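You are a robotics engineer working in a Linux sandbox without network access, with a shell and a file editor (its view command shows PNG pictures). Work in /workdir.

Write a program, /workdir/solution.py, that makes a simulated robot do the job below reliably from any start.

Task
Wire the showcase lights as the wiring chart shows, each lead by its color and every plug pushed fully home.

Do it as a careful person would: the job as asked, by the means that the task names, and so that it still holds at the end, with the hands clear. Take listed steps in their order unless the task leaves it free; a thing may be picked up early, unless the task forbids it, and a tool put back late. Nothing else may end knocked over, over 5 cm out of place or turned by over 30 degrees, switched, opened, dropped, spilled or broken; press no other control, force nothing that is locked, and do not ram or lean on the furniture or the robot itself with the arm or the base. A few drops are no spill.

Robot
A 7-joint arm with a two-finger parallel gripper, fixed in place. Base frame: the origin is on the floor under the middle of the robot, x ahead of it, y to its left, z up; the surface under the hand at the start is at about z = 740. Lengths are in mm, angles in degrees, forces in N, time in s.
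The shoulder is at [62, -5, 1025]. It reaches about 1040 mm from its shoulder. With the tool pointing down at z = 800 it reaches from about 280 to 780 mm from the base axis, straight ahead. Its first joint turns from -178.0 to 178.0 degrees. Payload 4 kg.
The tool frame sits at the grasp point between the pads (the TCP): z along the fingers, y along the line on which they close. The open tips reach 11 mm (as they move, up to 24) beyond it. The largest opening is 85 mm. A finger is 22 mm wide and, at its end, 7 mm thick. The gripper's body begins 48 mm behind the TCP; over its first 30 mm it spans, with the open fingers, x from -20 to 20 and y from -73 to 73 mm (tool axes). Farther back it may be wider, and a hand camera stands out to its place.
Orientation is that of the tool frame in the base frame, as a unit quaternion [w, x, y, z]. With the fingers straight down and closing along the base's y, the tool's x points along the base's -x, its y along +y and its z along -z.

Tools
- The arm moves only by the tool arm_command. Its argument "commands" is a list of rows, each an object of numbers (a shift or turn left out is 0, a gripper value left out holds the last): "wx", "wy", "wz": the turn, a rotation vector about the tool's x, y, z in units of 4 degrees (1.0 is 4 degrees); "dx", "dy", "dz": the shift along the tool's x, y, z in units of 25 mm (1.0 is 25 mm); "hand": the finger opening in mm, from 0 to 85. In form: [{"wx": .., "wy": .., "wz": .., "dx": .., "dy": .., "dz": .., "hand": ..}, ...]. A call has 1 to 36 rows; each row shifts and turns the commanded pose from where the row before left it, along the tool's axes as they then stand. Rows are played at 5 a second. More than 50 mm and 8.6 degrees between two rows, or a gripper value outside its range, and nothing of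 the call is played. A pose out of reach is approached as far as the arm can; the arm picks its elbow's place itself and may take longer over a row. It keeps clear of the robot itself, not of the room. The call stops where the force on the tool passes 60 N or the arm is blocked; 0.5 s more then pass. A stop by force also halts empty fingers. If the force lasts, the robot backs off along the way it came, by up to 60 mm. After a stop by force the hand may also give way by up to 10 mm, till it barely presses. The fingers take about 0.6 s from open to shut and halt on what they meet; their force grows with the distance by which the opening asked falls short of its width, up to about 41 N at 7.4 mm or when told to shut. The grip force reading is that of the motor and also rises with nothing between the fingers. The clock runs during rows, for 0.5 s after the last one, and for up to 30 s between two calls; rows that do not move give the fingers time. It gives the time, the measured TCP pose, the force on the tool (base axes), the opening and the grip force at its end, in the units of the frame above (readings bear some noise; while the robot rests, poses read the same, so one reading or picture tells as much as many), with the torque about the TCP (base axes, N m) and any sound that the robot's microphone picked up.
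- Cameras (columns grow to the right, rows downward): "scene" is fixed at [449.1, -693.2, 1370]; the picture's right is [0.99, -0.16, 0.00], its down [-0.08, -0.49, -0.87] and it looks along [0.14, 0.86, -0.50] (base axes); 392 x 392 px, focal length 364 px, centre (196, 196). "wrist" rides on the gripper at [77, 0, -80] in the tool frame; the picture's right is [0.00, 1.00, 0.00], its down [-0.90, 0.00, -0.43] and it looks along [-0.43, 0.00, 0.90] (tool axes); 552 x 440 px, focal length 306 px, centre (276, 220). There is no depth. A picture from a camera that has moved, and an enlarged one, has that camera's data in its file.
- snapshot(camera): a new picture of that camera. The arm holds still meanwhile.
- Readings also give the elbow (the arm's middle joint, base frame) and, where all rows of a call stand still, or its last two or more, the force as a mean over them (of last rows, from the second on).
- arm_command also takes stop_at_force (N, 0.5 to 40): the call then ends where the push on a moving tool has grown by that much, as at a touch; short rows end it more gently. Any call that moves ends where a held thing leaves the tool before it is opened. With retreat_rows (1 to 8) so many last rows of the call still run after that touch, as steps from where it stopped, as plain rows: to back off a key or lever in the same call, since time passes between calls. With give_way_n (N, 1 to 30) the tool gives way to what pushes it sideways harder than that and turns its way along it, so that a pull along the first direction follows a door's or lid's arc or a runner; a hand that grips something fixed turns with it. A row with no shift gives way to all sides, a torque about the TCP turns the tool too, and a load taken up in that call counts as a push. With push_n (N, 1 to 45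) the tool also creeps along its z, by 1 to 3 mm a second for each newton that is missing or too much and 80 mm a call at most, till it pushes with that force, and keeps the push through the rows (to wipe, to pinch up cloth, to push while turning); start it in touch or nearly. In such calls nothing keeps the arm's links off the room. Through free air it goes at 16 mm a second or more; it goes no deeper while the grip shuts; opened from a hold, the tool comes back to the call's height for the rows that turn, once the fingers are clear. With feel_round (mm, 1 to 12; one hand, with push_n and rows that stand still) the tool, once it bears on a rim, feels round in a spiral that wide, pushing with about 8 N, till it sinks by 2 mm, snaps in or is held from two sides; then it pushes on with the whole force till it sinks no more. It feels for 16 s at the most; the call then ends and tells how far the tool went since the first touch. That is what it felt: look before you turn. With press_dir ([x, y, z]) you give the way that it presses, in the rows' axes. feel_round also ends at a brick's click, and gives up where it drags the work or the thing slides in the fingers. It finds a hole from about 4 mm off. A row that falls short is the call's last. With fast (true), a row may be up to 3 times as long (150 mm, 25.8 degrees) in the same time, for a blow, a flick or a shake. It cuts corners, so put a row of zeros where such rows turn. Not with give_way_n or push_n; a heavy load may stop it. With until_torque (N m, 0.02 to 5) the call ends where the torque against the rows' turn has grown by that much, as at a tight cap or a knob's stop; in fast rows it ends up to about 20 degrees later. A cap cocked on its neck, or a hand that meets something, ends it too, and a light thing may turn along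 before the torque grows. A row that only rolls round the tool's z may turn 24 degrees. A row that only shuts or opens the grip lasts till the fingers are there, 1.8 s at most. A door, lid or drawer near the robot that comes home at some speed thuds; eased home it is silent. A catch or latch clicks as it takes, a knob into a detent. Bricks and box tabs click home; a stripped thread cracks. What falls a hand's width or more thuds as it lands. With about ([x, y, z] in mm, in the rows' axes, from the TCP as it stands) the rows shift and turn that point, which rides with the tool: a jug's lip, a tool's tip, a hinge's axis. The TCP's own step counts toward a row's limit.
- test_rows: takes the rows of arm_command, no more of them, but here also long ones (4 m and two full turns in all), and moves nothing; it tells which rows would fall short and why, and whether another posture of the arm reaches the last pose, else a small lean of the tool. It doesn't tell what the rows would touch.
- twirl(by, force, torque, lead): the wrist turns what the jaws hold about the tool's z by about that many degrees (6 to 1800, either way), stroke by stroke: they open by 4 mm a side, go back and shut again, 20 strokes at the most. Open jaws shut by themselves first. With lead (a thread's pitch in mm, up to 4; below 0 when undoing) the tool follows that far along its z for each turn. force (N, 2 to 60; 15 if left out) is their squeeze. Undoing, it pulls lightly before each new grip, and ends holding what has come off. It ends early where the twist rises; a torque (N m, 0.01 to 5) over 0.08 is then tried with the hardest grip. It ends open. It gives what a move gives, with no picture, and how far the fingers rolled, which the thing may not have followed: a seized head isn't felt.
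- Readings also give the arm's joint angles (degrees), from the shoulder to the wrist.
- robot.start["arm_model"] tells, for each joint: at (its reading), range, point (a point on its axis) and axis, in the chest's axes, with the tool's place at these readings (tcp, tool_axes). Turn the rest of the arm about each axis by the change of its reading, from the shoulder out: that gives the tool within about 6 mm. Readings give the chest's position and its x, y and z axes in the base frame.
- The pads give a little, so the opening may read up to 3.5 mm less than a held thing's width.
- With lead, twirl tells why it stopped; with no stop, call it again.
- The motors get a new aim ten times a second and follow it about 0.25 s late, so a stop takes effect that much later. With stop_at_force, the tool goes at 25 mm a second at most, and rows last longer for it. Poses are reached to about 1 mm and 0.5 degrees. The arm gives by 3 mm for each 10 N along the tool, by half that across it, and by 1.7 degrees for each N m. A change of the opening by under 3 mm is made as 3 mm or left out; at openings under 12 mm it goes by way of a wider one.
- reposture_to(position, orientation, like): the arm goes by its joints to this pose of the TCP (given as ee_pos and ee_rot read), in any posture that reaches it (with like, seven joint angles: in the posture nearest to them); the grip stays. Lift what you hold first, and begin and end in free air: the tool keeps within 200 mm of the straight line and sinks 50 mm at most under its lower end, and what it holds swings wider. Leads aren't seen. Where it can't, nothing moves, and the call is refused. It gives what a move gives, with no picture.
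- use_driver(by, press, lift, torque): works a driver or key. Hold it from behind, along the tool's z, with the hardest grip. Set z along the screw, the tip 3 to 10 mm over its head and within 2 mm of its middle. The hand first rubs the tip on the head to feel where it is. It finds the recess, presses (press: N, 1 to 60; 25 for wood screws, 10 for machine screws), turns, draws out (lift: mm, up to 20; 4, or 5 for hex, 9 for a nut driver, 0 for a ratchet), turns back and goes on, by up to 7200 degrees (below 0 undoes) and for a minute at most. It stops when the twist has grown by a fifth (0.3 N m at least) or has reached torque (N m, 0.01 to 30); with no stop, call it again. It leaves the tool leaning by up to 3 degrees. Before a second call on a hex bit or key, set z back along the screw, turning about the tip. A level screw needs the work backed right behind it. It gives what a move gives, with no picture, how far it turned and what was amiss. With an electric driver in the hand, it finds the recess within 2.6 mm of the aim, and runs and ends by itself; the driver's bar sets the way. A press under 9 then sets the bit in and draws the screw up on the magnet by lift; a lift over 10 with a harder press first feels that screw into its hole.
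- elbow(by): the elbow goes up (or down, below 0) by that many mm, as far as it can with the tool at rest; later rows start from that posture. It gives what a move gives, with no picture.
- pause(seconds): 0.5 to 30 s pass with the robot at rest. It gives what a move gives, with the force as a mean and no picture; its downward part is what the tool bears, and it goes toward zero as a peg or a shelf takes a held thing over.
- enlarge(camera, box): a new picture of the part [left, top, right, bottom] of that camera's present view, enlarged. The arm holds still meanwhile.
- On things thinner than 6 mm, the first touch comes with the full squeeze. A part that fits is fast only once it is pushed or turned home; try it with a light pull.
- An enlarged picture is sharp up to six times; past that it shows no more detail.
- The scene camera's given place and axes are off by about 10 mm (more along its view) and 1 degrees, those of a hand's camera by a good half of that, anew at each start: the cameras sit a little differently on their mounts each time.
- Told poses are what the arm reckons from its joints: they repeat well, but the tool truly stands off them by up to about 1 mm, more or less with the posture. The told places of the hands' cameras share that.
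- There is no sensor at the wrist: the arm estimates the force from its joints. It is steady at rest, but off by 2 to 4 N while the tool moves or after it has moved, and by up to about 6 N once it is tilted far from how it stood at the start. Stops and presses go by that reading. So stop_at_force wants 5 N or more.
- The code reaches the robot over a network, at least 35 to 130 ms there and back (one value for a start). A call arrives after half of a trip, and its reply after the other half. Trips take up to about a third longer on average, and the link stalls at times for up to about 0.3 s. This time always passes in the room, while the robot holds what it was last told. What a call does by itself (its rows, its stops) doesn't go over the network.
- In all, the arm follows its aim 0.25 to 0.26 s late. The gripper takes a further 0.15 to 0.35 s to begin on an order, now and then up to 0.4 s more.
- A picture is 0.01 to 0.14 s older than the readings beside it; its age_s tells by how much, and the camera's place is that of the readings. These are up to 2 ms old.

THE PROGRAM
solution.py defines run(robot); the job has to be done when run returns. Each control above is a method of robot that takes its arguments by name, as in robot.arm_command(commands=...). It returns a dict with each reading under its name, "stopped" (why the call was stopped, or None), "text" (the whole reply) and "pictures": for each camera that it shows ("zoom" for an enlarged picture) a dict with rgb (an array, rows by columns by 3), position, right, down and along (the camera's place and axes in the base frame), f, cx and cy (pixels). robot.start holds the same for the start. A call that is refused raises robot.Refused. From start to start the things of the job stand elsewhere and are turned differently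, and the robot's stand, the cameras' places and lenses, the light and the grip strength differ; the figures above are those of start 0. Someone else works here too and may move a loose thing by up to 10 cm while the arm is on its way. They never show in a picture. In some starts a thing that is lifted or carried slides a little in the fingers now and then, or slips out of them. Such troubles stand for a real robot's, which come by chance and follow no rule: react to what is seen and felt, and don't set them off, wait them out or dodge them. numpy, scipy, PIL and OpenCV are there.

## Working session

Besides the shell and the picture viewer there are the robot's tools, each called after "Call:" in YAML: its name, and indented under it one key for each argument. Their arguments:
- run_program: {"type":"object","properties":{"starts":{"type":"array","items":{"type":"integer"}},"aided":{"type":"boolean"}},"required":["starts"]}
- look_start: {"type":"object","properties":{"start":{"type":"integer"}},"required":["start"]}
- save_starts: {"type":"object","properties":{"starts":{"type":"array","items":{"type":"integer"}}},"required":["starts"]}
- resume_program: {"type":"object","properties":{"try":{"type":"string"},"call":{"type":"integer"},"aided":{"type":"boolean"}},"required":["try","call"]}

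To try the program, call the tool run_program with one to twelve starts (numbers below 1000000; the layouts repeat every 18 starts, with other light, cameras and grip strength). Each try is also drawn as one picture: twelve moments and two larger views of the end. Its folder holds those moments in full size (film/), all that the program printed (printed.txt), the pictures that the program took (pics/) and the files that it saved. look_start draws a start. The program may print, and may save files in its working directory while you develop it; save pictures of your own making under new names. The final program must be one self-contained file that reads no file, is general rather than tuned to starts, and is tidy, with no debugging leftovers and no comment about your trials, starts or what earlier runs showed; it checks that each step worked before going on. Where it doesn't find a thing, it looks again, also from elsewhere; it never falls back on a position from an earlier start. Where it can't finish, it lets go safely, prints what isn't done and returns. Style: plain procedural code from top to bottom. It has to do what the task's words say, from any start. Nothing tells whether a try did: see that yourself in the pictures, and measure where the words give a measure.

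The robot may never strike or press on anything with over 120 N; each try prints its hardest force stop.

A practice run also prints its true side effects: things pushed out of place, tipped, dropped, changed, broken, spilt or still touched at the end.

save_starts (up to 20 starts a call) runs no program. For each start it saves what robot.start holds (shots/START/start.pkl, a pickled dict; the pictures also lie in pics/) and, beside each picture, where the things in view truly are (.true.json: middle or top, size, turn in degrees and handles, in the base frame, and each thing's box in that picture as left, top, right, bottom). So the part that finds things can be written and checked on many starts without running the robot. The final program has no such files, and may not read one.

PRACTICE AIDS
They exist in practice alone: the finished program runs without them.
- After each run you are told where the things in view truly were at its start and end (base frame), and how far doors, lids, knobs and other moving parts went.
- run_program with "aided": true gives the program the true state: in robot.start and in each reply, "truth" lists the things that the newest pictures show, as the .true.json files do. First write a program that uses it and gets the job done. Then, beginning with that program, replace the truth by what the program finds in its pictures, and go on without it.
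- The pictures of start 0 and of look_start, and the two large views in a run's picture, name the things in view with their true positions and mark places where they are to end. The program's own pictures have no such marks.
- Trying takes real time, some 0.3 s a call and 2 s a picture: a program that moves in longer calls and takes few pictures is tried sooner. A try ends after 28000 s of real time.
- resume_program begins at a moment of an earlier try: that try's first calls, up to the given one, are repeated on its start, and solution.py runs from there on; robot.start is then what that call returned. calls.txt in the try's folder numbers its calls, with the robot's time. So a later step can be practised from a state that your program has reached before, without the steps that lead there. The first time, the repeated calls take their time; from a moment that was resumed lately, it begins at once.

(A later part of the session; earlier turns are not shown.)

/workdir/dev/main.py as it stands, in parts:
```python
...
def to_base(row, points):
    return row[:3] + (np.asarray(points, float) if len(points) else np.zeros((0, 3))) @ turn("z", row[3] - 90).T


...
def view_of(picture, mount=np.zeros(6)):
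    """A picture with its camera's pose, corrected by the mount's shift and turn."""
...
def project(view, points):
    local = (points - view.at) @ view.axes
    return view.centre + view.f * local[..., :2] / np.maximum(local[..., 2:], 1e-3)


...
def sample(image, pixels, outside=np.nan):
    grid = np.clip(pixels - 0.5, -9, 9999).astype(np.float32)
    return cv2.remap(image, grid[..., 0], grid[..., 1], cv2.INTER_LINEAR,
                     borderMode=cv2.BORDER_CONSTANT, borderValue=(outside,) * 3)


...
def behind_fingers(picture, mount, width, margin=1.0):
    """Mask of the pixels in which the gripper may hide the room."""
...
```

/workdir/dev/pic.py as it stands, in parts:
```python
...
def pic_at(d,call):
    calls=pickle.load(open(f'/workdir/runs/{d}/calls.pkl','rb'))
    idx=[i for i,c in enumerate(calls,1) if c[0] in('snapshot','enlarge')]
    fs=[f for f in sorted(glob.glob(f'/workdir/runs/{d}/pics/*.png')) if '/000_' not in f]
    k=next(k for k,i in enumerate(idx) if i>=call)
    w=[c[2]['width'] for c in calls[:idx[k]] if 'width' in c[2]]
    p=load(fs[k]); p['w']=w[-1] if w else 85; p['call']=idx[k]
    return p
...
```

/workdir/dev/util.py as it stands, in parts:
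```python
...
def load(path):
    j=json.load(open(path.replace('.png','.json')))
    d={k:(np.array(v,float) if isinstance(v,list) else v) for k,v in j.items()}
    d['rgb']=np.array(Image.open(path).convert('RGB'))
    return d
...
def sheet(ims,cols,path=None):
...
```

```bash
cd /workdir && cat dev/ed.py dev/wrap.py dev/sm.py dev/util.py dev/t16.py dev/pic.py dev/calls.py solution.py; ls runs; nproc; free -g
```

```text
def rep(path, old, new, n=1):
    s=open(path).read()
    assert s.count(old)>=1, ('missing', old[:60])
    assert n!=1 or s.count(old)==1, ('multiple', old[:60])
    open(path,'w').write(s.replace(old,new))
def cut(path, start, end, new):
    s=open(path).read(); a=s.index(start); b=s.index(end,a)
    open(path,'w').write(s[:a]+new+s[b:])
def build():
    open('/workdir/dev/main.py','w').write(''.join(open(f'/workdir/dev/p{k}.py').read() for k in (1,2,3)))
P1,P2,P3=[f'/workdir/dev/p{k}.py' for k in (1,2,3)]
import sys,pickle,builtins,traceback,time
import numpy as np
sys.path.insert(0,'/workdir/dev')
np.set_printoptions(suppress=True,linewidth=200)
class Rec:
    def __init__(s,robot):
        s._r=robot; s.start=robot.start; s.Refused=robot.Refused; s.calls=[]; s.truth=robot.start.get('truth')
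    def __getattr__(s,name):
        f=getattr(s._r,name)
        def g(**kw):
            r=f(**kw)
            if 'truth' in r: s.truth=r['truth']
            k={a:b for a,b in r.items() if a!='pictures'}
            k['pictures']={n:{a:b for a,b in p.items() if a!='rgb'} for n,p in r.get('pictures',{}).items()}
            s.calls.append((name,kw,k))
            return r
        return g
def run_logged(mod,robot):
    rec=Rec(robot)
    f=open('log.txt','a')
    def p(*a,**k):
        builtins.print(f'[{len(rec.calls)}]',*a,file=f); f.flush()
    mod.print=p
    t=time.time()
    try: mod.run(rec)
    except Exception:
        p(traceback.format_exc()); print('CRASH',traceback.format_exc()[-600:])
    p('real time',round(time.time()-t))
    pickle.dump(rec.calls,open('calls.pkl','wb'))
import sys,glob,re
for d in sorted(glob.glob(f'runs/{sys.argv[1]}*'),key=lambda d:int(d.split('start')[1].split('_')[0])):
    L=open(d+'/log.txt').read().split('\n'); print('#',d)
    for l in L:
        w=l.split()
        if len(w)<2: continue
        k=w[1]; show=True
        if k in('before','posture','straight','coarse','home','fit'): show=False
        elif k=='==': show='-v' in sys.argv
        elif k=='hover': show='covered True' in l or ('-v' in sys.argv)
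        elif k=='grip': show=not re.search(r'\] 1[23]\.\d ',l) or not l.endswith('None')
        elif k=='held': show='True' in l or abs(float(re.search(r'\] (-?[\d.]+) \d+ ',l).group(1)))>1.5
        elif k=='carried': show=abs(float(w[2]))>0.7 or float(w[4])<.35 or bool(re.search(r"'tilt', (?!8[789]|9[0123])",l))
        elif k=='pushed': show='snap' not in l or 'feel' in l
        elif k=='seated':
            m=re.search(r'\[\s*(-?[\d.]+).*?\] (\d+) ([\d.]+)',l[5:]); show=float(m.group(1))<0 or float(m.group(3))<.45
        elif k in('at','cord','dragged'): show=k=='dragged' and not l.endswith('None') or (k=='at' and not l.endswith('None')) or (k=='cord' and not 1<float(w[3])<8)
        if show: print(l[:int(200)])
import numpy as np, cv2, json, pickle
from PIL import Image
def load(path):
    j=json.load(open(path.replace('.png','.json')))
    d={k:(np.array(v,float) if isinstance(v,list) else v) for k,v in j.items()}
    d['rgb']=np.array(Image.open(path).convert('RGB'))
    return d
def proj(c,P):
    P=np.asarray(P,float)-c['position']
    z=P@c['along']
    return np.stack([c['cx']+c['f']*(P@c['right'])/z,c['cy']+c['f']*(P@c['down'])/z],-1)
def ray(c,uv):
    uv=np.asarray(uv,float)
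    return c['along']+((uv[...,0:1]-c['cx'])/c['f'])*c['right']+((uv[...,1:2]-c['cy'])/c['f'])*c['down']
def onz(c,uv,z):
    r=ray(c,uv); return c['position']+r*((z-c['position'][2])/r[...,2:3])
def top(c,z,o,yaw,ur,vr,res):
    # u to the right (seen from the robot), v ahead
    f=np.array([np.cos(yaw),np.sin(yaw),0]); r=np.array([np.sin(yaw),-np.cos(yaw),0])
    U,V=np.meshgrid(np.arange(ur[0],ur[1],res),np.arange(vr[1],vr[0],-res))
    P=np.array([o[0],o[1],z])+U[...,None]*r+V[...,None]*f
    uv=proj(c,P).astype(np.float32)-0.5
    return cv2.remap(c['rgb'],uv[...,0],uv[...,1],cv2.INTER_CUBIC)
def sheet(ims,cols,path=None):
    h=max(i.shape[0] for i in ims); w=max(i.shape[1] for i in ims)
    rows=(len(ims)+cols-1)//cols
    S=np.zeros((rows*h,cols*w,3),np.uint8)
    for k,i in enumerate(ims):
        if i.ndim==2: i=np.repeat(i[...,None],3,2)
        S[(k//cols)*h:(k//cols)*h+i.shape[0],(k%cols)*w:(k%cols)*w+i.shape[1]]=i
    if path: Image.fromarray(S).save(path)
    return S
import sys,pickle,glob; sys.path.insert(0,'dev')
from main import *
from util import *
def arc(names):
    if len(names)==1: pts=np.array([[160,-38],[160,-130],[60,-190],[-20,-190.]])
    else:
        a,b=[SOCKETS[n][0] for n in names]; d=-38-(206-0.0011*(b-a)**2)
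        pts=np.array([[a,-38],[a,d],[b,d],[b,-38]])
    t=np.linspace(0,1,40)[:,None]
    return (1-t)**3*pts[0]+3*t*(1-t)**2*pts[1]+3*t*t*(1-t)*pts[2]+t**3*pts[3]
ims=[]
for d in ('012_start18','012_start7','011_start6','012_start11','011_start4','012_start16'):
    d='runs/'+d+'/'
    job=SimpleNamespace(**pickle.load(open(d+'job.pkl','rb')))
    p=load(sorted(glob.glob(d+'pics/*wrist.png'))[-1]); v=view_of(p,job.mount)
    U,V=np.meshgrid(np.arange(-100,700),np.arange(20,-240,-1))
    im=sample(v.rgb,project(v,to_base(job.row,np.dstack([U,V,np.full(U.shape,-22.)]))),0)
    for names in WIRING.values():
        for q in arc(names): cv2.circle(im,(int(q[0]+100),int(20-q[1])),1,(255,255,255),-1)
    ims.append(im)
sheet(ims,2,'view/a.png')
"""pic.py run:call ...  -> the picture taken at or after my call number"""
import sys,glob,pickle; sys.path.insert(0,'/workdir/dev')
from util import *
def pic_at(d,call):
    calls=pickle.load(open(f'/workdir/runs/{d}/calls.pkl','rb'))
    idx=[i for i,c in enumerate(calls,1) if c[0] in('snapshot','enlarge')]
    fs=[f for f in sorted(glob.glob(f'/workdir/runs/{d}/pics/*.png')) if '/000_' not in f]
    k=next(k for k,i in enumerate(idx) if i>=call)
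    w=[c[2]['width'] for c in calls[:idx[k]] if 'width' in c[2]]
    p=load(fs[k]); p['w']=w[-1] if w else 85; p['call']=idx[k]
    return p
if __name__=='__main__':
    ims=[]
    for a in sys.argv[1:]:
        d,cs=a.split(':')
        for c in cs.split(','):
            p=pic_at(d,int(c)); im=np.ascontiguousarray(p['rgb'][:360 if p['f']<400 else 440]); cv2.putText(im,f"{d} {p['call']}",(5,15),0,.5,(255,255,255),1); ims.append(im)
    sheet(ims,3,'/workdir/view/a.png')
import pickle,sys,numpy as np
sys.path.insert(0,'/workdir/dev')
from main import to_row,turn
from scipy.spatial.transform import Rotation
d=sys.argv[1]; a,b=int(sys.argv[2]),int(sys.argv[3])
calls=pickle.load(open(f'runs/{d}/calls.pkl','rb')); job=pickle.load(open(f'runs/{d}/job.pkl','rb'))
K=('clock','ee_pos','ee_rot','ft_force','moment','width','finger_force','joint angles','elbow','chest position','chest axes',"joints allow a turn about the tool's z of")
R=turn('z',job['row'][3]-90)
for i,(n,kw,r) in enumerate(calls,1):
    if a<=i<=b:
        o={k:v for k,v in kw.items() if k!='commands'}
        if 'ee_pos' in r:
            print(i,n,len(kw.get('commands',[])),o,'t',r['clock'],'p',to_row(job['row'],r['ee_pos']).round(1),'F',(np.array(r['ft_force'])@R).round(1),'w',r['width'],r['finger_force'],[l for l in r['text'].split('\n') if l.split(':')[0] not in K])
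        else: print(i,n,o,r['text'][:80].replace('\n',' '))
import sys
sys.path.insert(0,'/workdir/dev')
import wrap, main
def run(robot):
    wrap.run_logged(main,robot)
002_start1
003_start5
004_start23
004_start5
005_start5
006_start5
007_start0
007_start4
007_start9
008_start0
009_start0
009_start7
010_start0
011_start1
011_start2
011_start3
011_start4
011_start5
011_start6
012_start10
012_start11
012_start12
012_start13
012_start14
012_start15
012_start16
012_start17
012_start18
012_start7
012_start8
012_start9
2
               total        used        free      shared  buff/cache   available
Mem:               3           0           3           0           0           3
Swap:              0           0           0
```

```bash
cd /workdir && python dev/sm.py 011 | head -150; ls runs/011_start9 runs/011_start9/film | head -60
```

```text
# runs/011_start1
[21] dev [0.3 0.2 0.2] dist 836.0
[61] carried -0.02 19 0.4 free [ 0.3 -0.8 -4.3] 12.9 ('true centre', [-2.9, -0.8, 23.0], 'tilt', 95, 'dyaw', 0)
[162] seated dimmer SENSOR [-0.01  0.02 -0.    1.25 -0.    0.79] 76 0.83 ('err', [1.0, 0.1, 2.2], 0, 'tilt', 91, 'z', 770.0)
[168] seated splitter A [ 0.68 -0.37  0.    0.59  0.   -0.11] 30 0.32 ('err', [1.4, 0.9, 1.3], -1, 'tilt', 90, 'z', 771.0)
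[176] DONE 9 346.7
[176] real time 253
# runs/011_start2
[21] dev [0.2 0.1 0.1] dist 833.0
[72] drag 32 [301. -48. -29.] -40 [278. -75. -29.] 0.0
[180] seated splitter A [ 1.28 -0.09  0.   -0.09 -0.   -0.03] 38 0.41 ('err', [-0.3, -0.7, 2.1], 0, 'tilt', 90, 'z', 771.0)
[188] DONE 9 379.5
[188] real time 271
# runs/011_start3
[21] dev [0.1 0.1 0.1] dist 762.0
[168] seated splitter A [ 1.42  0.01  0.    0.97 -0.    0.13] 35 0.38 ('err', [0.5, -0.9, 0.2], 0, 'tilt', 90, 'z', 771.0)
[176] DONE 9 352.3
[176] real time 264
# runs/011_start4
[21] dev [0.1 0.2 0.1] dist 836.0
[170] seated splitter A [ 0.99  0.33  0.   -0.07 -0.   -0.27] 24 0.26 ('err', [1.1, -0.2, 0.9], 0, 'tilt', 90, 'z', 771.0)
[178] DONE 9 350.1
[178] real time 263
# runs/011_start5
[21] dev [0.  0.2 0.3] dist 784.0
[104] held [-3.  -0.  19.7] 1.9 27 0.63 False ('true centre', [-2.0, -0.2, 19.5], 'tilt', 90, 'dyaw', 0)
[119] held [-3.6 -0.  19.9] 1.99 23 0.56 False ('true centre', [-2.5, 0.5, 19.7], 'tilt', 90, 'dyaw', -1)
[168] seated splitter A [ 1.34 -0.03  0.   -1.37 -0.   -0.16] 35 0.38 ('err', [-1.2, 0.7, 1.7], 0, 'tilt', 91, 'z', 771.0)
[176] DONE 9 329.4
[176] real time 259
# runs/011_start6
[21] dev [0.2 0.2 0.2] dist 833.0
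[55] hover black [ 74.  -90.7 -25.8] -3 lean 0 0 score 0.8 0.41 covered True crowded True ('err', [1.3, 0.3, 0.1], 1, 'tilt', 90, 'z', 746.0)
[57] drag 29 [  72. -122.  -29.] -4 [  68. -177.  -29.] 0.0
[180] seated splitter A [ 1.59 -0.02  0.    0.02 -0.   -0.53] 34 0.37 ('err', [0.5, 0.5, 1.1], 0, 'tilt', 90, 'z', 771.0)
[188] DONE 9 384.0
[188] real time 275ls: cannot access 'runs/011_start9': No such file or directory
ls: cannot access 'runs/011_start9/film': No such file or directory
```

```bash
cd /workdir && python dev/sm.py 012 -v | cut -c1-170 | grep -v "seated\|dev \[" | awk '/^#/{p=($2 ~ /start(9|10|12|14|17)$/)} p' | head -190; ls runs/012_start9
```

```text
# runs/012_start9
[23] == red [([156.0, -70.0], 20, 0.99), ([215.0, -44.0], 20, 0.95)] 56.2
[25] hover red [155.2 -70.4 -25.8] 24 lean 0 0 score 0.99 0.88 covered False crowded False ('err', [1.8, 0.4, 0.2], 0, 'tilt', 90, 'z', 746.0)
[38] == red [([205.0, -35.0], -30, 0.98)] 88.8
[40] hover red [205.2 -37.3 -25.8] -37 lean 0 0 score 0.98 0.88 covered False crowded False ('err', [1.7, 0.4, 0.2], -1, 'tilt', 90, 'z', 746.0)
[53] == black [([64.0, -64.0], -10, 0.96)] 118.7
[55] hover black [ 64.3 -64.4 -25.8] -8 lean 0 0 score 0.98 0.73 covered False crowded False ('err', [1.6, 1.1, 0.2], 1, 'tilt', 90, 'z', 746.0)
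[68] == blue [([77.0, -198.0], 70, 1.0), ([98.0, -143.0], 60, 1.0)] 149.0
[70] hover blue [  98.9 -143.6  -25.8] 59 lean 0 0 score 1.0 0.83 covered False crowded True ('err', [2.6, -0.0, -1.8], -1, 'tilt', 91, 'z', 748.0)
[83] == blue [([103.0, -187.0], 90, 0.96)] 185.2
[85] drag 55 [ 135. -185.  -29.] 98 [ 163. -206.  -29.] -45.0
[93] == blue [([136.0, -200.0], 90, 0.97)] 205.5
[95] drag 55 [ 168. -198.  -29.] 98 [ 196. -219.  -29.] -45.0
[103] == blue [([166.0, -215.0], 100, 0.97)] 225.8
[105] drag 56 [ 206. -210.  -29.] 96 [ 234. -232.  -29.] -45.0
[113] == blue [([200.0, -229.0], 100, 0.98)] 246.1
[115] drag 55 [ 231. -224.  -29.] 101 [ 261. -243.  -29.] -45.0
[123] == blue [([227.0, -238.0], 100, 0.96)] 266.1
[125] drag 55 [ 259. -233.  -29.] 99 [ 287. -254.  -29.] -45.0
[135] == blue [([262.0, -257.0], 110, 0.99)] 289.3
[137] drag 167 [ 290. -246.  -29.] 112 [ 325. -251.  -29.] -30.0
[147] == blue [([292.0, -252.0], 110, 0.99)] 311.9
[149] drag 209 [ 343. -233.  -29.] 114 [ 458. -244.  -29.] -30.0
[161] == blue [([427.0, -255.0], 120, 0.98)] 341.4
[163] drag 383 [ 474. -178.  -29.] 204 [ 369. -226.  -29.] 90.0
[165] at cord [0.7 0.7 5.4] [-1.1, -1.4, 2.2] stopped in row 6: the force on the tool changed by as much as was asked; the commanded pose now lies on the row's line, as f
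[179] == yellow [([381.0, -87.0], 20, 0.73), ([477.0, -89.0], 10, 0.93)] 369.9
[181] hover yellow [381.9 -89.7 -25.8] 24 lean 0 0 score 0.79 0.6 covered True crowded True ('err', [1.4, -0.2, 0.2], 2, 'tilt', 90, 'z', 746.0)
[183] drag 31 [ 395. -120.  -29.] 16 [ 410. -173.  -29.] 0.0
[195] == yellow [([380.0, -85.0], 20, 0.73), ([477.0, -89.0], 10, 0.88)] 394.2
[197] hover yellow [379.8 -85.3 -25.8] 17 lean 0 0 score 0.82 0.7 covered True crowded True ('err', [0.8, 0.3, 0.2], 0, 'tilt', 90, 'z', 746.0)
[199] drag 38 [ 395. -132.  -29.] 18 [ 398. -187.  -29.] -15.0
[207] == yellow [([393.0, -137.0], 0, 0.94), ([474.0, -94.0], 0, 0.88)] 415.6
[209] drag 22 [ 395. -169.  -29.] 6 [ 399. -204.  -29.] 0.0
[217] == yellow [([390.0, -163.0], 10, 0.9), ([471.0, -110.0], 0, 0.91)] 432.6
[219] hover yellow [ 390.5 -164.7  -25.8] 13 lean 0 0 score 0.97 0.72 covered False crowded False ('err', [1.4, 0.5, 0.2], 0, 'tilt', 90, 'z', 746.0)
[232] == yellow [([475.0, -106.0], -20, 0.85)] 462.1
[234] hover yellow [ 474.8 -107.   -25.8] -19 lean 0 0 score 0.92 0.72 covered False crowded False ('err', [0.7, 1.0, 0.2], 0, 'tilt', 90, 'z', 746.0)
[247] == green [([565.0, -96.0], -40, 0.97), ([616.0, -135.0], -40, 0.98)] 490.4
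[249] hover green [ 615.7 -136.2  -25.8] -38 lean 16 0 score 0.99 0.79 covered False crowded False ('err', [1.6, 1.0, 0.2], 0, 'tilt', 90, 'z', 746.0)
[262] == green [([566.0, -81.0], 30, 0.99)] 518.9
[264] hover green [566.1 -81.8 -25.8] 31 lean 0 -6 score 1.0 0.83 covered False crowded False ('err', [1.7, 0.4, 0.2], 0, 'tilt', 90, 'z', 746.0)
[293] DONE 8 567.1
[293] real time 504
# runs/012_start10
[23] == red [([149.0, -80.0], 20, 0.99), ([207.0, -53.0], 20, 0.97)] 57.6
[25] hover red [147.5 -80.4 -25.8] 25 lean 0 0 score 0.99 0.88 covered False crowded False ('err', [0.3, -0.2, 0.6], 0, 'tilt', 90, 'z', 746.0)
[38] == red [([188.0, -55.0], -40, 1.0)] 89.5
[40] hover red [188.1 -56.2 -25.8] -42 lean 0 0 score 1.0 0.9 covered False crowded False ('err', [0.9, -0.2, 0.6], 0, 'tilt', 90, 'z', 746.0)
[57] == black [([102.0, -91.0], 0, 0.82)] 123.2
[59] hover black [ 97.7 -72.4 -25.8] -7 lean 0 0 score 0.57 0.21 covered False crowded True ('err', [18.0, 3.0, 0.6], -10, 'tilt', 90, 'z', 746.0)
[63] held [ 1.4 -0.  22.5] -3.0 17 0.31 True ('true centre', [15.8, 0.4, 22.4], 'tilt', 90, 'dyaw', 1)
[81] == black [([97.0, -89.0], -10, 0.97)] 158.2
[83] hover black [ 96.2 -91.4 -25.8] -2 lean 0 0 score 0.83 0.6 covered True crowded True ('err', [-0.0, -1.0, 0.6], 1, 'tilt', 90, 'z', 746.0)
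[85] no drag plan 1
[101] == black [([97.0, -89.0], -10, 0.97)] 185.1
[103] no drag plan 1
[119] == black [([97.0, -89.0], -10, 0.97)] 209.6
[121] hover black [ 96.1 -91.4 -25.8] -2 lean 0 0 score 0.84 0.62 covered True crowded True ('err', [-0.0, -0.9, 0.6], 1, 'tilt', 90, 'z', 746.0)
[123] no drag plan 1
[139] == black [([97.0, -89.0], -10, 0.97)] 236.7
[141] hover black [ 95.9 -91.5 -25.8] -2 lean 0 0 score 0.83 0.59 covered True crowded True ('err', [-0.1, -0.7, 0.6], 1, 'tilt', 90, 'z', 746.0)
[143] no drag plan 1
[159] == black [([97.0, -89.0], -10, 0.96)] 263.9
[161] no drag plan 1
[177] == black [([97.0, -89.0], -10, 0.97)] 288.6
[179] hover black [ 96.4 -79.9 -25.8] -6 lean 0 0 score 0.82 0.34 covered False crowded True ('err', [11.5, -0.2, 0.6], -3, 'tilt', 90, 'z', 746.0)
[183] held [ 2.2 -0.  22.6] -3.32 19 0.33 True ('true centre', [8.4, 0.4, 22.2], 'tilt', 89, 'dyaw', -1)
[201] == black [([97.0, -89.0], -10, 0.97)] 322.7
[203] hover black [ 95.7 -91.6 -25.8] -2 lean 0 0 score 0.84 0.62 covered True crowded True ('err', [-0.2, -0.6, 0.6], 1, 'tilt', 90, 'z', 746.0)
[205] no drag plan 1
[207] == blue [([265.0, -112.0], 0, 0.99), ([329.0, -108.0], 0, 1.0)] 330.4
[209] hover blue [ 328.4 -108.8  -25.8] 3 lean 0 0 score 1.0 0.85 covered False crowded False ('err', [0.9, -0.6, 0.6], 0, 'tilt', 90, 'z', 746.0)
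[222] == blue [([238.0, -88.0], 30, 0.97)] 358.1
[224] hover blue [238.9 -90.2 -25.8] 34 lean 0 0 score 0.98 0.85 covered False crowded False ('err', [0.7, 0.2, 0.6], 0, 'tilt', 90, 'z', 746.0)
[237] == yellow [([374.0, -38.0], 0, 0.91), ([438.0, -31.0], 0, 0.89)] 385.6
[239] hover yellow [373.9 -38.1 -25.8] 5 lean 0 0 score 0.98 0.82 covered False crowded False ('err', [0.9, -0.8, 0.6], -1, 'tilt', 90, 'z', 746.0)
[252] == yellow [([437.0, -32.0], 0, 0.94)] 412.7
[254] hover yellow [437.  -31.2 -25.8] 1 lean 4 0 score 0.97 0.81 covered False crowded False ('err', [0.7, -0.2, 0.6], 0, 'tilt', 90, 'z', 746.0)
[267] == green [([525.0, -173.0], -30, 0.98), ([582.0, -203.0], -30, 0.99)] 442.9
[269] hover green [ 581.8 -201.7  -25.8] -28 lean 20 0 score 1.0 0.82 covered False crowded False ('err', [1.6, 0.1, 0.6], -1, 'tilt', 90, 'z', 746.0)
[282] == green [([519.0, -150.0], 70, 0.99)] 474.8
[284] hover green [ 518.6 -150.2  -25.8] 68 lean 0 0 score 1.0 0.87 covered False crowded False ('err', [0.6, 0.2, 0.6], 0, 'tilt', 90, 'z', 746.0)
[313] DONE 8 524.3
[313] real time 436
# runs/012_start12
[23] == red [([171.0, -52.0], 20, 0.98), ([233.0, -35.0], 20, 0.91)] 56.5
[25] hover red [170.8 -53.4 -25.8] 18 lean 0 0 score 1.0 0.9 covered False crowded False ('err', [0.7, 1.4, 0.9], 1, 'tilt', 90, 'z', 746.0)
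[38] == red [([216.0, -23.0], -40, 1.0)] 90.9
[40] hover red [216.3 -23.8 -25.8] -41 lean 0 0 score 1.0 0.89 covered False crowded False ('err', [0.0, 0.2, 0.9], 1, 'tilt', 90, 'z', 746.0)
[42] drag 33 [194. -47. -29.] -43 [171. -73. -29.] 0.0
[50] == red [([191.0, -47.0], -40, 1.0)] 112.6
[52] hover red [190.9 -48.6 -25.8] -43 lean 0 0 score 1.0 0.9 covered False crowded False ('err', [-0.4, 0.7, 0.9], 0, 'tilt', 90, 'z', 746.0)
[65] == black [([64.0, -107.0], 0, 0.85)] 142.2
[67] hover black [  65.3 -109.2  -25.8] 7 lean 0 0 score 0.96 0.77 covered False crowded True ('err', [-0.3, 0.7, 0.9], 0, 'tilt', 90, 'z', 746.0)
[69] grip [0.4, -0.3, 2.9] 26.0 0.1 [59.7, 46.2, 29.5, 97.8, 149.3, -44.2, 37.0] stopped in row 4: the force on the tool changed by as much as was asked; the commanded po
[73] == black [([65.0, -107.0], 0, 0.92)] 154.4
[75] hover black [  65.  -109.3  -25.8] 7 lean 0 0 score 0.96 0.75 covered False crowded True ('err', [-0.4, 0.9, 0.9], 0, 'tilt', 90, 'z', 746.0)
[77] grip [0.8, -0.8, 4.6] 25.5 0.1 [59.2, 46.0, 29.0, 98.0, 149.6, -44.0, 36.5] stopped in row 4: the force on the tool changed by as much as was asked; the commanded po
[81] == black [([65.0, -107.0], 0, 0.91)] 166.5
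[83] drag 881 [  69. -149.  -29.] 3 [  -8. -235.  -29.] -45.0
[85] at cord [-0.2 -0.1 12.1] [0.4, 0.2, 3.0] stopped in row 4: the force on the tool changed by as much as was asked; the commanded pose now lies on the row's line, as f
[89] == black [([65.0, -107.0], 0, 0.91)] 178.5
[91] hover black [  65.  -109.2  -25.8] 7 lean 0 0 score 0.97 0.78 covered False crowded True ('err', [-0.2, 0.9, 0.9], 0, 'tilt', 90, 'z', 746.0)
[93] grip [-0.4, -0.8, 3.9] 26.0 0.1 [58.6, 46.0, 27.9, 97.6, 150.7, -43.9, 35.8] stopped in row 4: the force on the tool changed by as much as was asked; the commanded p
[97] == black [([65.0, -107.0], 0, 0.91)] 190.6
[99] hover black [  65.  -109.2  -25.8] 7 lean 0 0 score 0.96 0.74 covered False crowded True ('err', [0.3, 0.2, 0.9], 0, 'tilt', 90, 'z', 746.0)
[101] grip [0.5, 0.7, 2.4] 26.0 0.1 [58.3, 45.7, 27.4, 97.9, 151.0, -43.5, 35.9] stopped in row 4: the force on the tool changed by as much as was asked; the commanded po
[105] == black [([65.0, -107.0], 0, 0.91)] 202.7
[107] drag 899 [  69. -149.  -29.] 4 [  -7. -235.  -29.] -45.0
[109] at cord [ 0.4  0.5 11.9] [-0.6, -1.0, 2.7] stopped in row 4: the force on the tool changed by as much as was asked; the commanded pose now lies on the row's line, a
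[113] == black [([65.0, -107.0], 0, 0.9)] 214.7
[115] hover black [  65.2 -109.2  -25.8] 7 lean 0 0 score 0.96 0.77 covered False crowded True ('err', [0.3, -0.0, 0.9], 1, 'tilt', 90, 'z', 746.0)
[117] grip [0.3, -0.3, 3.2] 26.3 0.0 [58.1, 45.7, 26.9, 97.8, 152.0, -43.4, 35.4] stopped in row 4: the force on the tool changed by as much as was asked; the commanded p
[121] == black [([65.0, -107.0], 0, 0.91)] 227.1
[123] hover black [  65.  -109.5  -25.8] 7 lean 0 0 score 0.96 0.78 covered False crowded True ('err', [0.0, 0.2, 0.9], 0, 'tilt', 90, 'z', 746.0)
[125] grip [-1.5, -1.3, 0.6] 26.0 0.1 [58.2, 45.8, 27.0, 97.6, 152.3, -43.5, 35.0] stopped in row 4: the force on the tool changed by as much as was asked; the commanded 
[131] == blue [([76.0, -129.0], 0, 0.86), ([91.0, -104.0], 10, 0.77)] 242.5
[133] hover blue [  92.7 -109.9  -25.8] 9 lean 0 0 score 0.87 0.78 covered False crowded True ('err', [1.1, 1.0, -1.1], 0, 'tilt', 84, 'z', 748.0)
[135] grip [-0.6, -0.3, 4.8] 26.9 0.1 [54.0, 45.7, 25.7, 97.3, 153.1, -43.3, 39.1] stopped in row 4: the force on the tool changed by as much as was asked; the commanded 
[139] == blue [([77.0, -130.0], 0, 0.85), ([92.0, -105.0], 10, 0.77)] 254.6
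[141] hover blue [  92.6 -111.3  -25.8] 12 lean 0 0 score 0.81 0.78 covered False crowded True ('err', [0.3, 0.5, -0.1], 1, 'tilt', 87, 'z', 747.0)
[143] grip [-1.4, -1.1, 2.9] 26.3 0.1 [53.6, 45.5, 25.2, 97.4, 153.5, -43.2, 41.5] stopped in row 4: the force on the tool changed by as much as was asked; the commanded 
[147] == blue [([77.0, -130.0], 0, 0.85), ([92.0, -105.0], 10, 0.75)] 266.5
[149] drag 76 [ 110. -181.  -29.] 15 [ 178. -248.  -29.] 30.0
[157] == blue [([84.0, -141.0], 20, 0.88), ([129.0, -149.0], 20, 0.98)] 286.7
[159] hover blue [ 128.2 -149.6  -25.8] 25 lean 0 0 score 0.98 0.86 covered False crowded False ('err', [-0.1, 1.1, 0.9], 0, 'tilt', 90, 'z', 746.0)
[172] == blue [([89.0, -142.0], 70, 0.92)] 321.2
[174] hover blue [  87.6 -142.5  -25.8] 73 lean 0 0 score 0.92 0.72 covered True crowded True ('err', [1.7, 0.9, 0.9], 0, 'tilt', 90, 'z', 746.0)
[176] drag 55 [ 126. -152.  -29.] 77 [ 166. -190.  -29.] -30.0
[184] == blue [([135.0, -177.0], 80, 0.97)] 346.1
[186] hover blue [ 135.5 -177.4  -25.8] 84 lean 0 0 score 0.99 0.88 covered False crowded False ('err', [1.3, 0.7, 0.9], 0, 'tilt', 90, 'z', 746.0)
[199] == yellow [([402.0, -166.0], -30, 0.97), ([458.0, -198.0], -30, 0.97)] 379.2
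[201] hover yellow [ 402.2 -166.8  -25.8] -29 lean 0 0 score 0.93 0.78 covered False crowded False ('err', [-0.3, 0.8, 0.9], 0, 'tilt', 90, 'z', 746.0)
[205] held [-3.1  0.  20.2] 1.56 26 0.65 False ('true centre', [-1.7, -0.1, 20.1], 'tilt', 90, 'dyaw', 0)
[214] == yellow [([468.0, -190.0], -80, 0.98)] 409.1
[216] hover yellow [ 467.6 -190.   -25.8] -81 lean 4 0 score 0.98 0.82 covered False crowded False ('err', [-0.6, -0.2, 0.9], -1, 'tilt', 90, 'z', 746.0)
[229] == green [([506.0, -86.0], 20, 0.94), ([567.0, -67.0], 20, 1.0)] 441.9
[231] hover green [506.9 -89.3 -25.8] 20 lean 0 0 score 0.97 0.85 covered False crowded True ('err', [0.0, 0.6, 0.9], 0, 'tilt', 90, 'z', 746.0)
[244] == green [([564.0, -61.0], -30, 0.97)] 470.3
[246] hover green [563.3 -63.2 -25.8] -27 lean 20 0 score 1.0 0.83 covered False crowded True ('err', [0.7, -0.2, 0.9], -1, 'tilt', 90, 'z', 746.0)
[248] drag 63 [ 530. -127.  -29.] -27 [ 535. -222.  -29.] 30.0
[256] == green [([549.0, -181.0], -60, 0.98)] 493.7
[258] hover green [ 549.8 -180.6  -25.8] -58 lean 20 0 score 1.0 0.85 covered False crowded False ('err', [0.1, -0.3, 0.9], -1, 'tilt', 90, 'z', 746.0)
[287] DONE 8 545.9
[287] real time 458
# runs/012_start14
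[23] == red [([109.0, -21.0], -20, 1.0), ([169.0, -44.0], -20, 1.0)] 56.2
[25] hover red [108.5 -23.  -25.8] -20 lean 0 0 score 1.0 0.8 covered False crowded False ('err', [1.1, 0.4, -0.9], 0, 'tilt', 90, 'z', 746.0)
[27] drag 26 [ 97. -52. -29.] -19 [ 86. -85. -29.] 0.0
[35] == red [([94.0, -55.0], -20, 0.99), ([169.0, -44.0], -20, 0.99)] 80.9
[37] hover red [ 94.5 -55.2 -25.8] -18 lean 0 0 score 1.0 0.86 covered False crowded False ('err', [1.4, 0.3, -0.9], 0, 'tilt', 90, 'z', 746.0)
[50] == red [([166.0, -44.0], -30, 0.99)] 111.0
[52] hover red [166.3 -45.  -25.8] -32 lean 0 0 score 1.0 0.88 covered False crowded False ('err', [1.2, 0.2, -0.9], -1, 'tilt', 90, 'z', 746.0)
[65] == black [([37.0, -60.0], 0, 0.96)] 139.2
[67] hover black [ 37.7 -60.5 -25.8] 1 lean 0 0 score 0.97 0.68 covered False crowded False ('err', [1.1, -0.0, -1.0], 0, 'tilt', 90, 'z', 746.0)
[80] == blue [([269.0, -93.0], -20, 0.96), ([328.0, -120.0], -20, 0.96)] 170.3
[82] hover blue [ 327.8 -120.3  -25.8] -25 lean 0 0 score 0.97 0.82 covered False crowded False ('err', [0.4, -0.0, -0.9], -1, 'tilt', 90, 'z', 746.0)
[95] == blue [([251.0, -62.0], 10, 0.94)] 198.4
[97] hover blue [251.5 -64.  -25.8] 15 lean 0 0 score 0.98 0.82 covered False crowded False ('err', [0.7, 0.2, -0.9], 0, 'tilt', 90, 'z', 746.0)
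[110] == yellow [([387.0, -131.0], 0, 0.96), ([451.0, -133.0], 0, 0.92)] 226.6
[112] hover yellow [ 386.9 -131.6  -25.8] -1 lean 0 0 score 0.97 0.72 covered False crowded False ('err', [-0.3, 0.7, -1.0], 0, 'tilt', 90, 'z', 746.0)
[125] == yellow [([458.0, -120.0], -50, 0.86)] 255.1
[127] hover yellow [ 458.1 -120.8  -25.8] -51 lean 0 0 score 0.93 0.72 covered False crowded True ('err', [-0.6, -0.2, -1.0], -1, 'tilt', 90, 'z', 746.0)
[131] held [-3.9  0.  22.5] 1.95 27 0.63 False ('true centre', [-2.4, 0.4, 21.0], 'tilt', 91, 'dyaw', 0)
[140] == green [([484.0, -29.0], -20, 0.99), ([541.0, -56.0], -20, 0.78)] 285.6
[142] hover green [485.  -30.5 -25.8] -23 lean 0 0 score 0.98 0.8 covered False crowded False ('err', [0.4, 0.6, -0.9], 0, 'tilt', 90, 'z', 746.0)
[155] == green [([542.0, -57.0], -20, 0.83)] 313.8
[157] hover green [543.1 -58.9 -25.8] -22 lean 12 0 score 0.98 0.72 covered False crowded True ('err', [1.4, 0.1, -1.0], -1, 'tilt', 90, 'z', 746.0)
[159] no drag plan 1
[161] == green [([542.0, -56.0], -20, 0.71)] 321.2
[163] hover green [543.2 -59.  -25.8] -22 lean 12 0 score 0.98 0.7 covered False crowded True ('err', [1.4, -0.0, -1.0], -1, 'tilt', 90, 'z', 746.0)
[165] no drag plan 1
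[167] == green [([542.0, -56.0], -20, 0.71)] 328.7
[169] no drag plan 1
[171] == green [([542.0, -56.0], -20, 0.71)] 333.1
[173] hover green [543.2 -59.1 -25.8] -22 lean 12 0 score 0.99 0.69 covered False crowded True ('err', [1.3, -0.1, -1.0], -1, 'tilt', 90, 'z', 746.0)
[175] no drag plan 1
[177] == green [([542.0, -56.0], -20, 0.72)] 340.6
[179] hover green [543.1 -58.8 -25.8] -22 lean 12 0 score 0.99 0.7 covered False crowded True ('err', [1.4, 0.1, -1.0], -1, 'tilt', 90, 'z', 746.0)
[181] no drag plan 1
[183] == green [([542.0, -56.0], -20, 0.72)] 348.1
[185] no drag plan 1
[187] == green [([542.0, -56.0], -20, 0.72)] 352.6
[189] hover green [543.2 -58.7 -25.8] -23 lean 12 0 score 0.98 0.7 covered False crowded True ('err', [1.6, 0.1, -1.0], -1, 'tilt', 90, 'z', 746.0)
[191] no drag plan 1
[193] == green [([542.0, -56.0], -20, 0.71)] 360.1
[195] hover green [543.1 -58.9 -25.8] -22 lean 12 0 score 0.98 0.75 covered False crowded True ('err', [1.5, 0.1, -1.0], -1, 'tilt', 90, 'z', 746.0)
[197] no drag plan 1
[215] DONE 8 385.7
calls.pkl
calls.txt
film
film.png
job.pkl
log.txt
pics
printed.txt
solution.py
```

```bash
cd /workdir && cat > dev/t17.py <<'E'
import sys,pickle,glob; sys.path.insert(0,'dev')
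from main import *
from util import *
from pic import pic_at
def mosaic(d,calls,w=-27.):
    job=SimpleNamespace(**pickle.load(open('runs/'+d+'/job.pkl','rb')))
    U,V=np.meshgrid(np.arange(-130,720),np.arange(20,-300,-1))
    acc=np.zeros(U.shape+(3,)); best=np.full(U.shape,-1.)
    for c in calls:
        p=pic_at(d,c); v=view_of(p,job.mount)
        hid=behind_fingers(p,job.mount,p['w'],3)
        P=to_base(job.row,np.dstack([U,V,np.full(U.shape,w)]))
        im=sample(np.where(hid[...,None],np.nan,v.rgb).astype(np.float32),project(v,P))
        q=np.where(np.isfinite(im[...,0]),(v.at[2]-P[...,2])/np.linalg.norm(P-v.at,axis=-1)**2,-1)
        m=q>best; acc[m]=np.nan_to_num(im[m]); best=np.maximum(best,q)
    im=np.ascontiguousarray(acc.astype(np.uint8)); cv2.putText(im,d,(5,310),0,.5,(255,255,255),1)
    return im
if __name__=='__main__':
    ims=[]
    for a in sys.argv[1:]:
        d,cs=a.split(':'); ims.append(mosaic(d,[int(c) for c in cs.split(',')]))
    sheet(ims,2,'view/a.png')
E
python dev/t17.py 012_start9:7,23 012_start9:38 012_start9:53 012_start9:68 012_start12:7,23 012_start12:50 012_start12:65 012_start12:131
```

```text
(no output)
```

View /workdir/view/a.png

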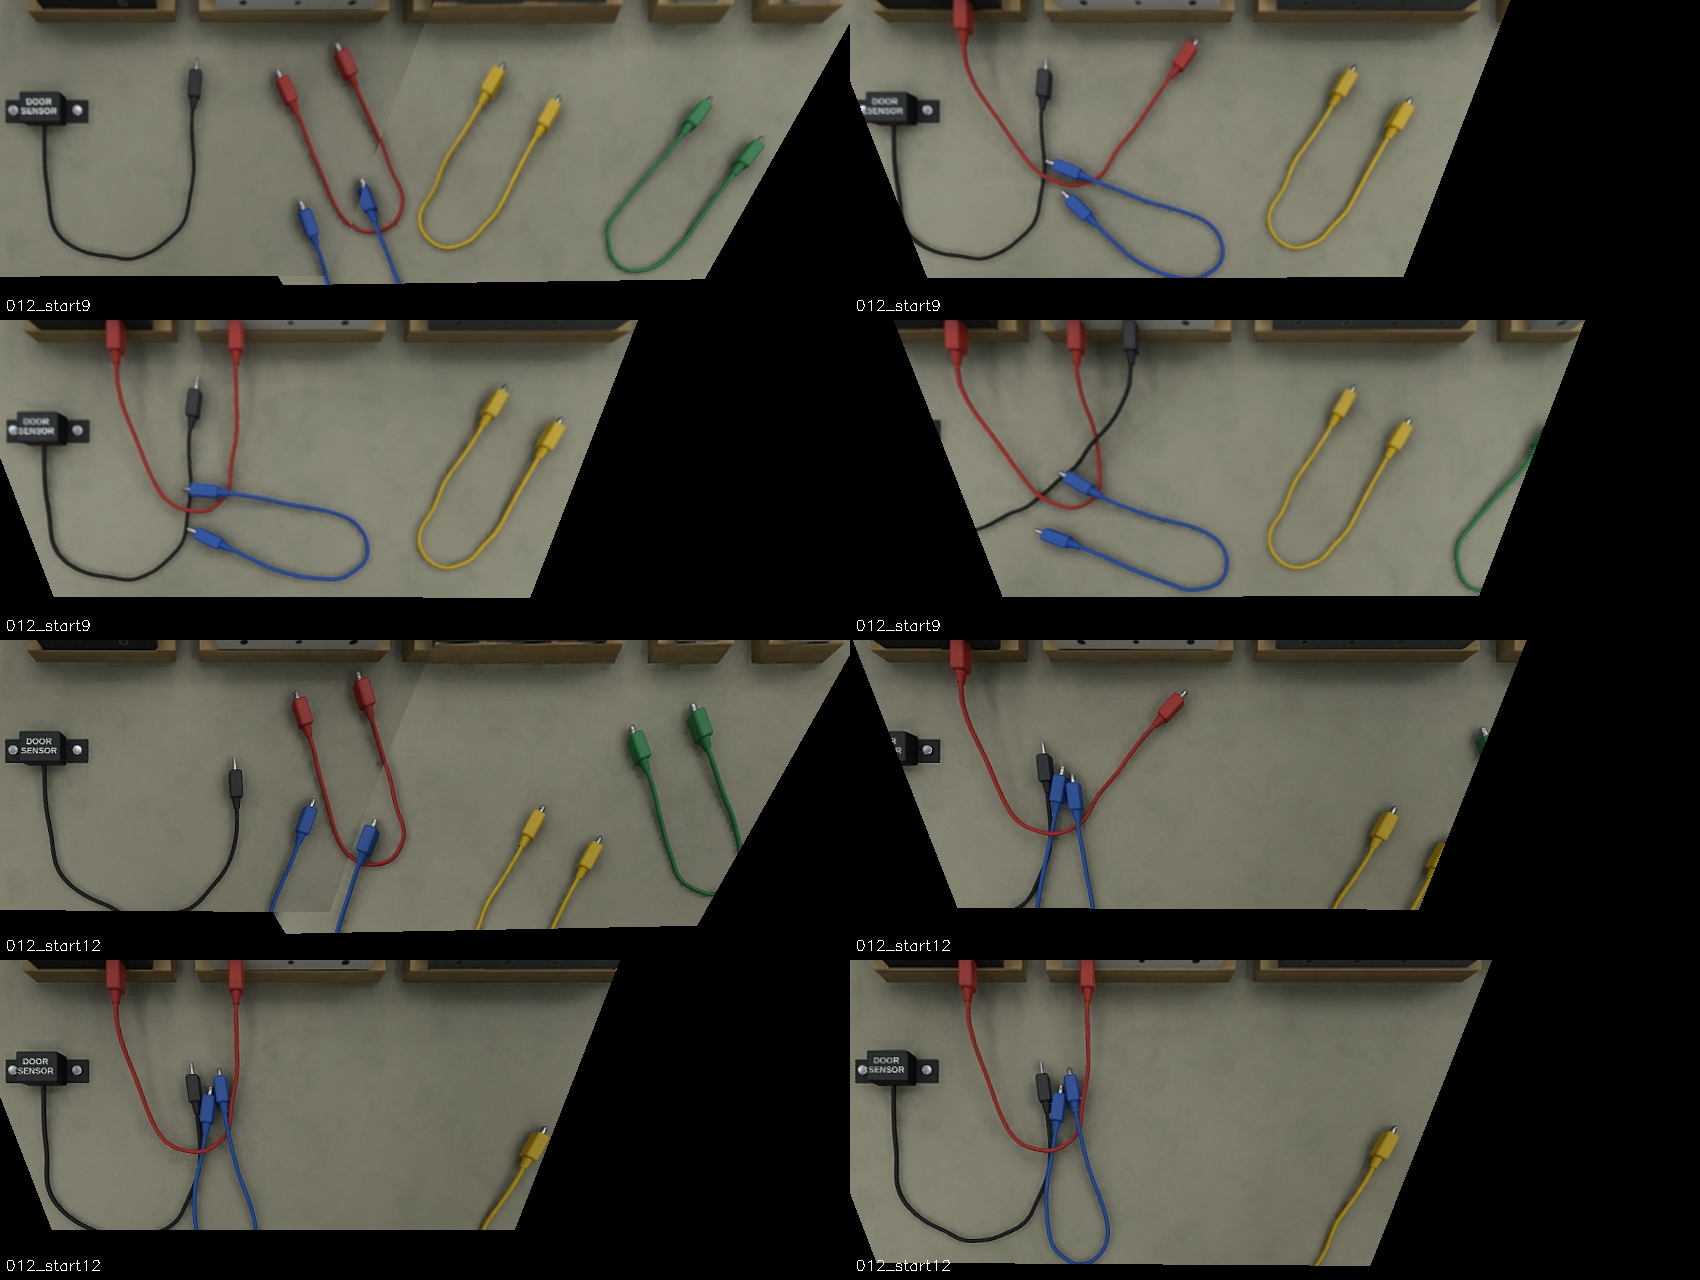

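```bash
cd /workdir && python - <<'E'
import sys; sys.path.insert(0,'dev')
from t17 import *
ims=[]
for s in range(1,19):
    d=('011' if s<7 else '012')+f'_start{s}'
    im=mosaic(d,[7,9,21,23]); ims.append(cv2.resize(im,None,fx=.75,fy=.75,interpolation=cv2.INTER_AREA))
sheet(ims,3,'view/a.png')
E
```

```text
(no output)
```

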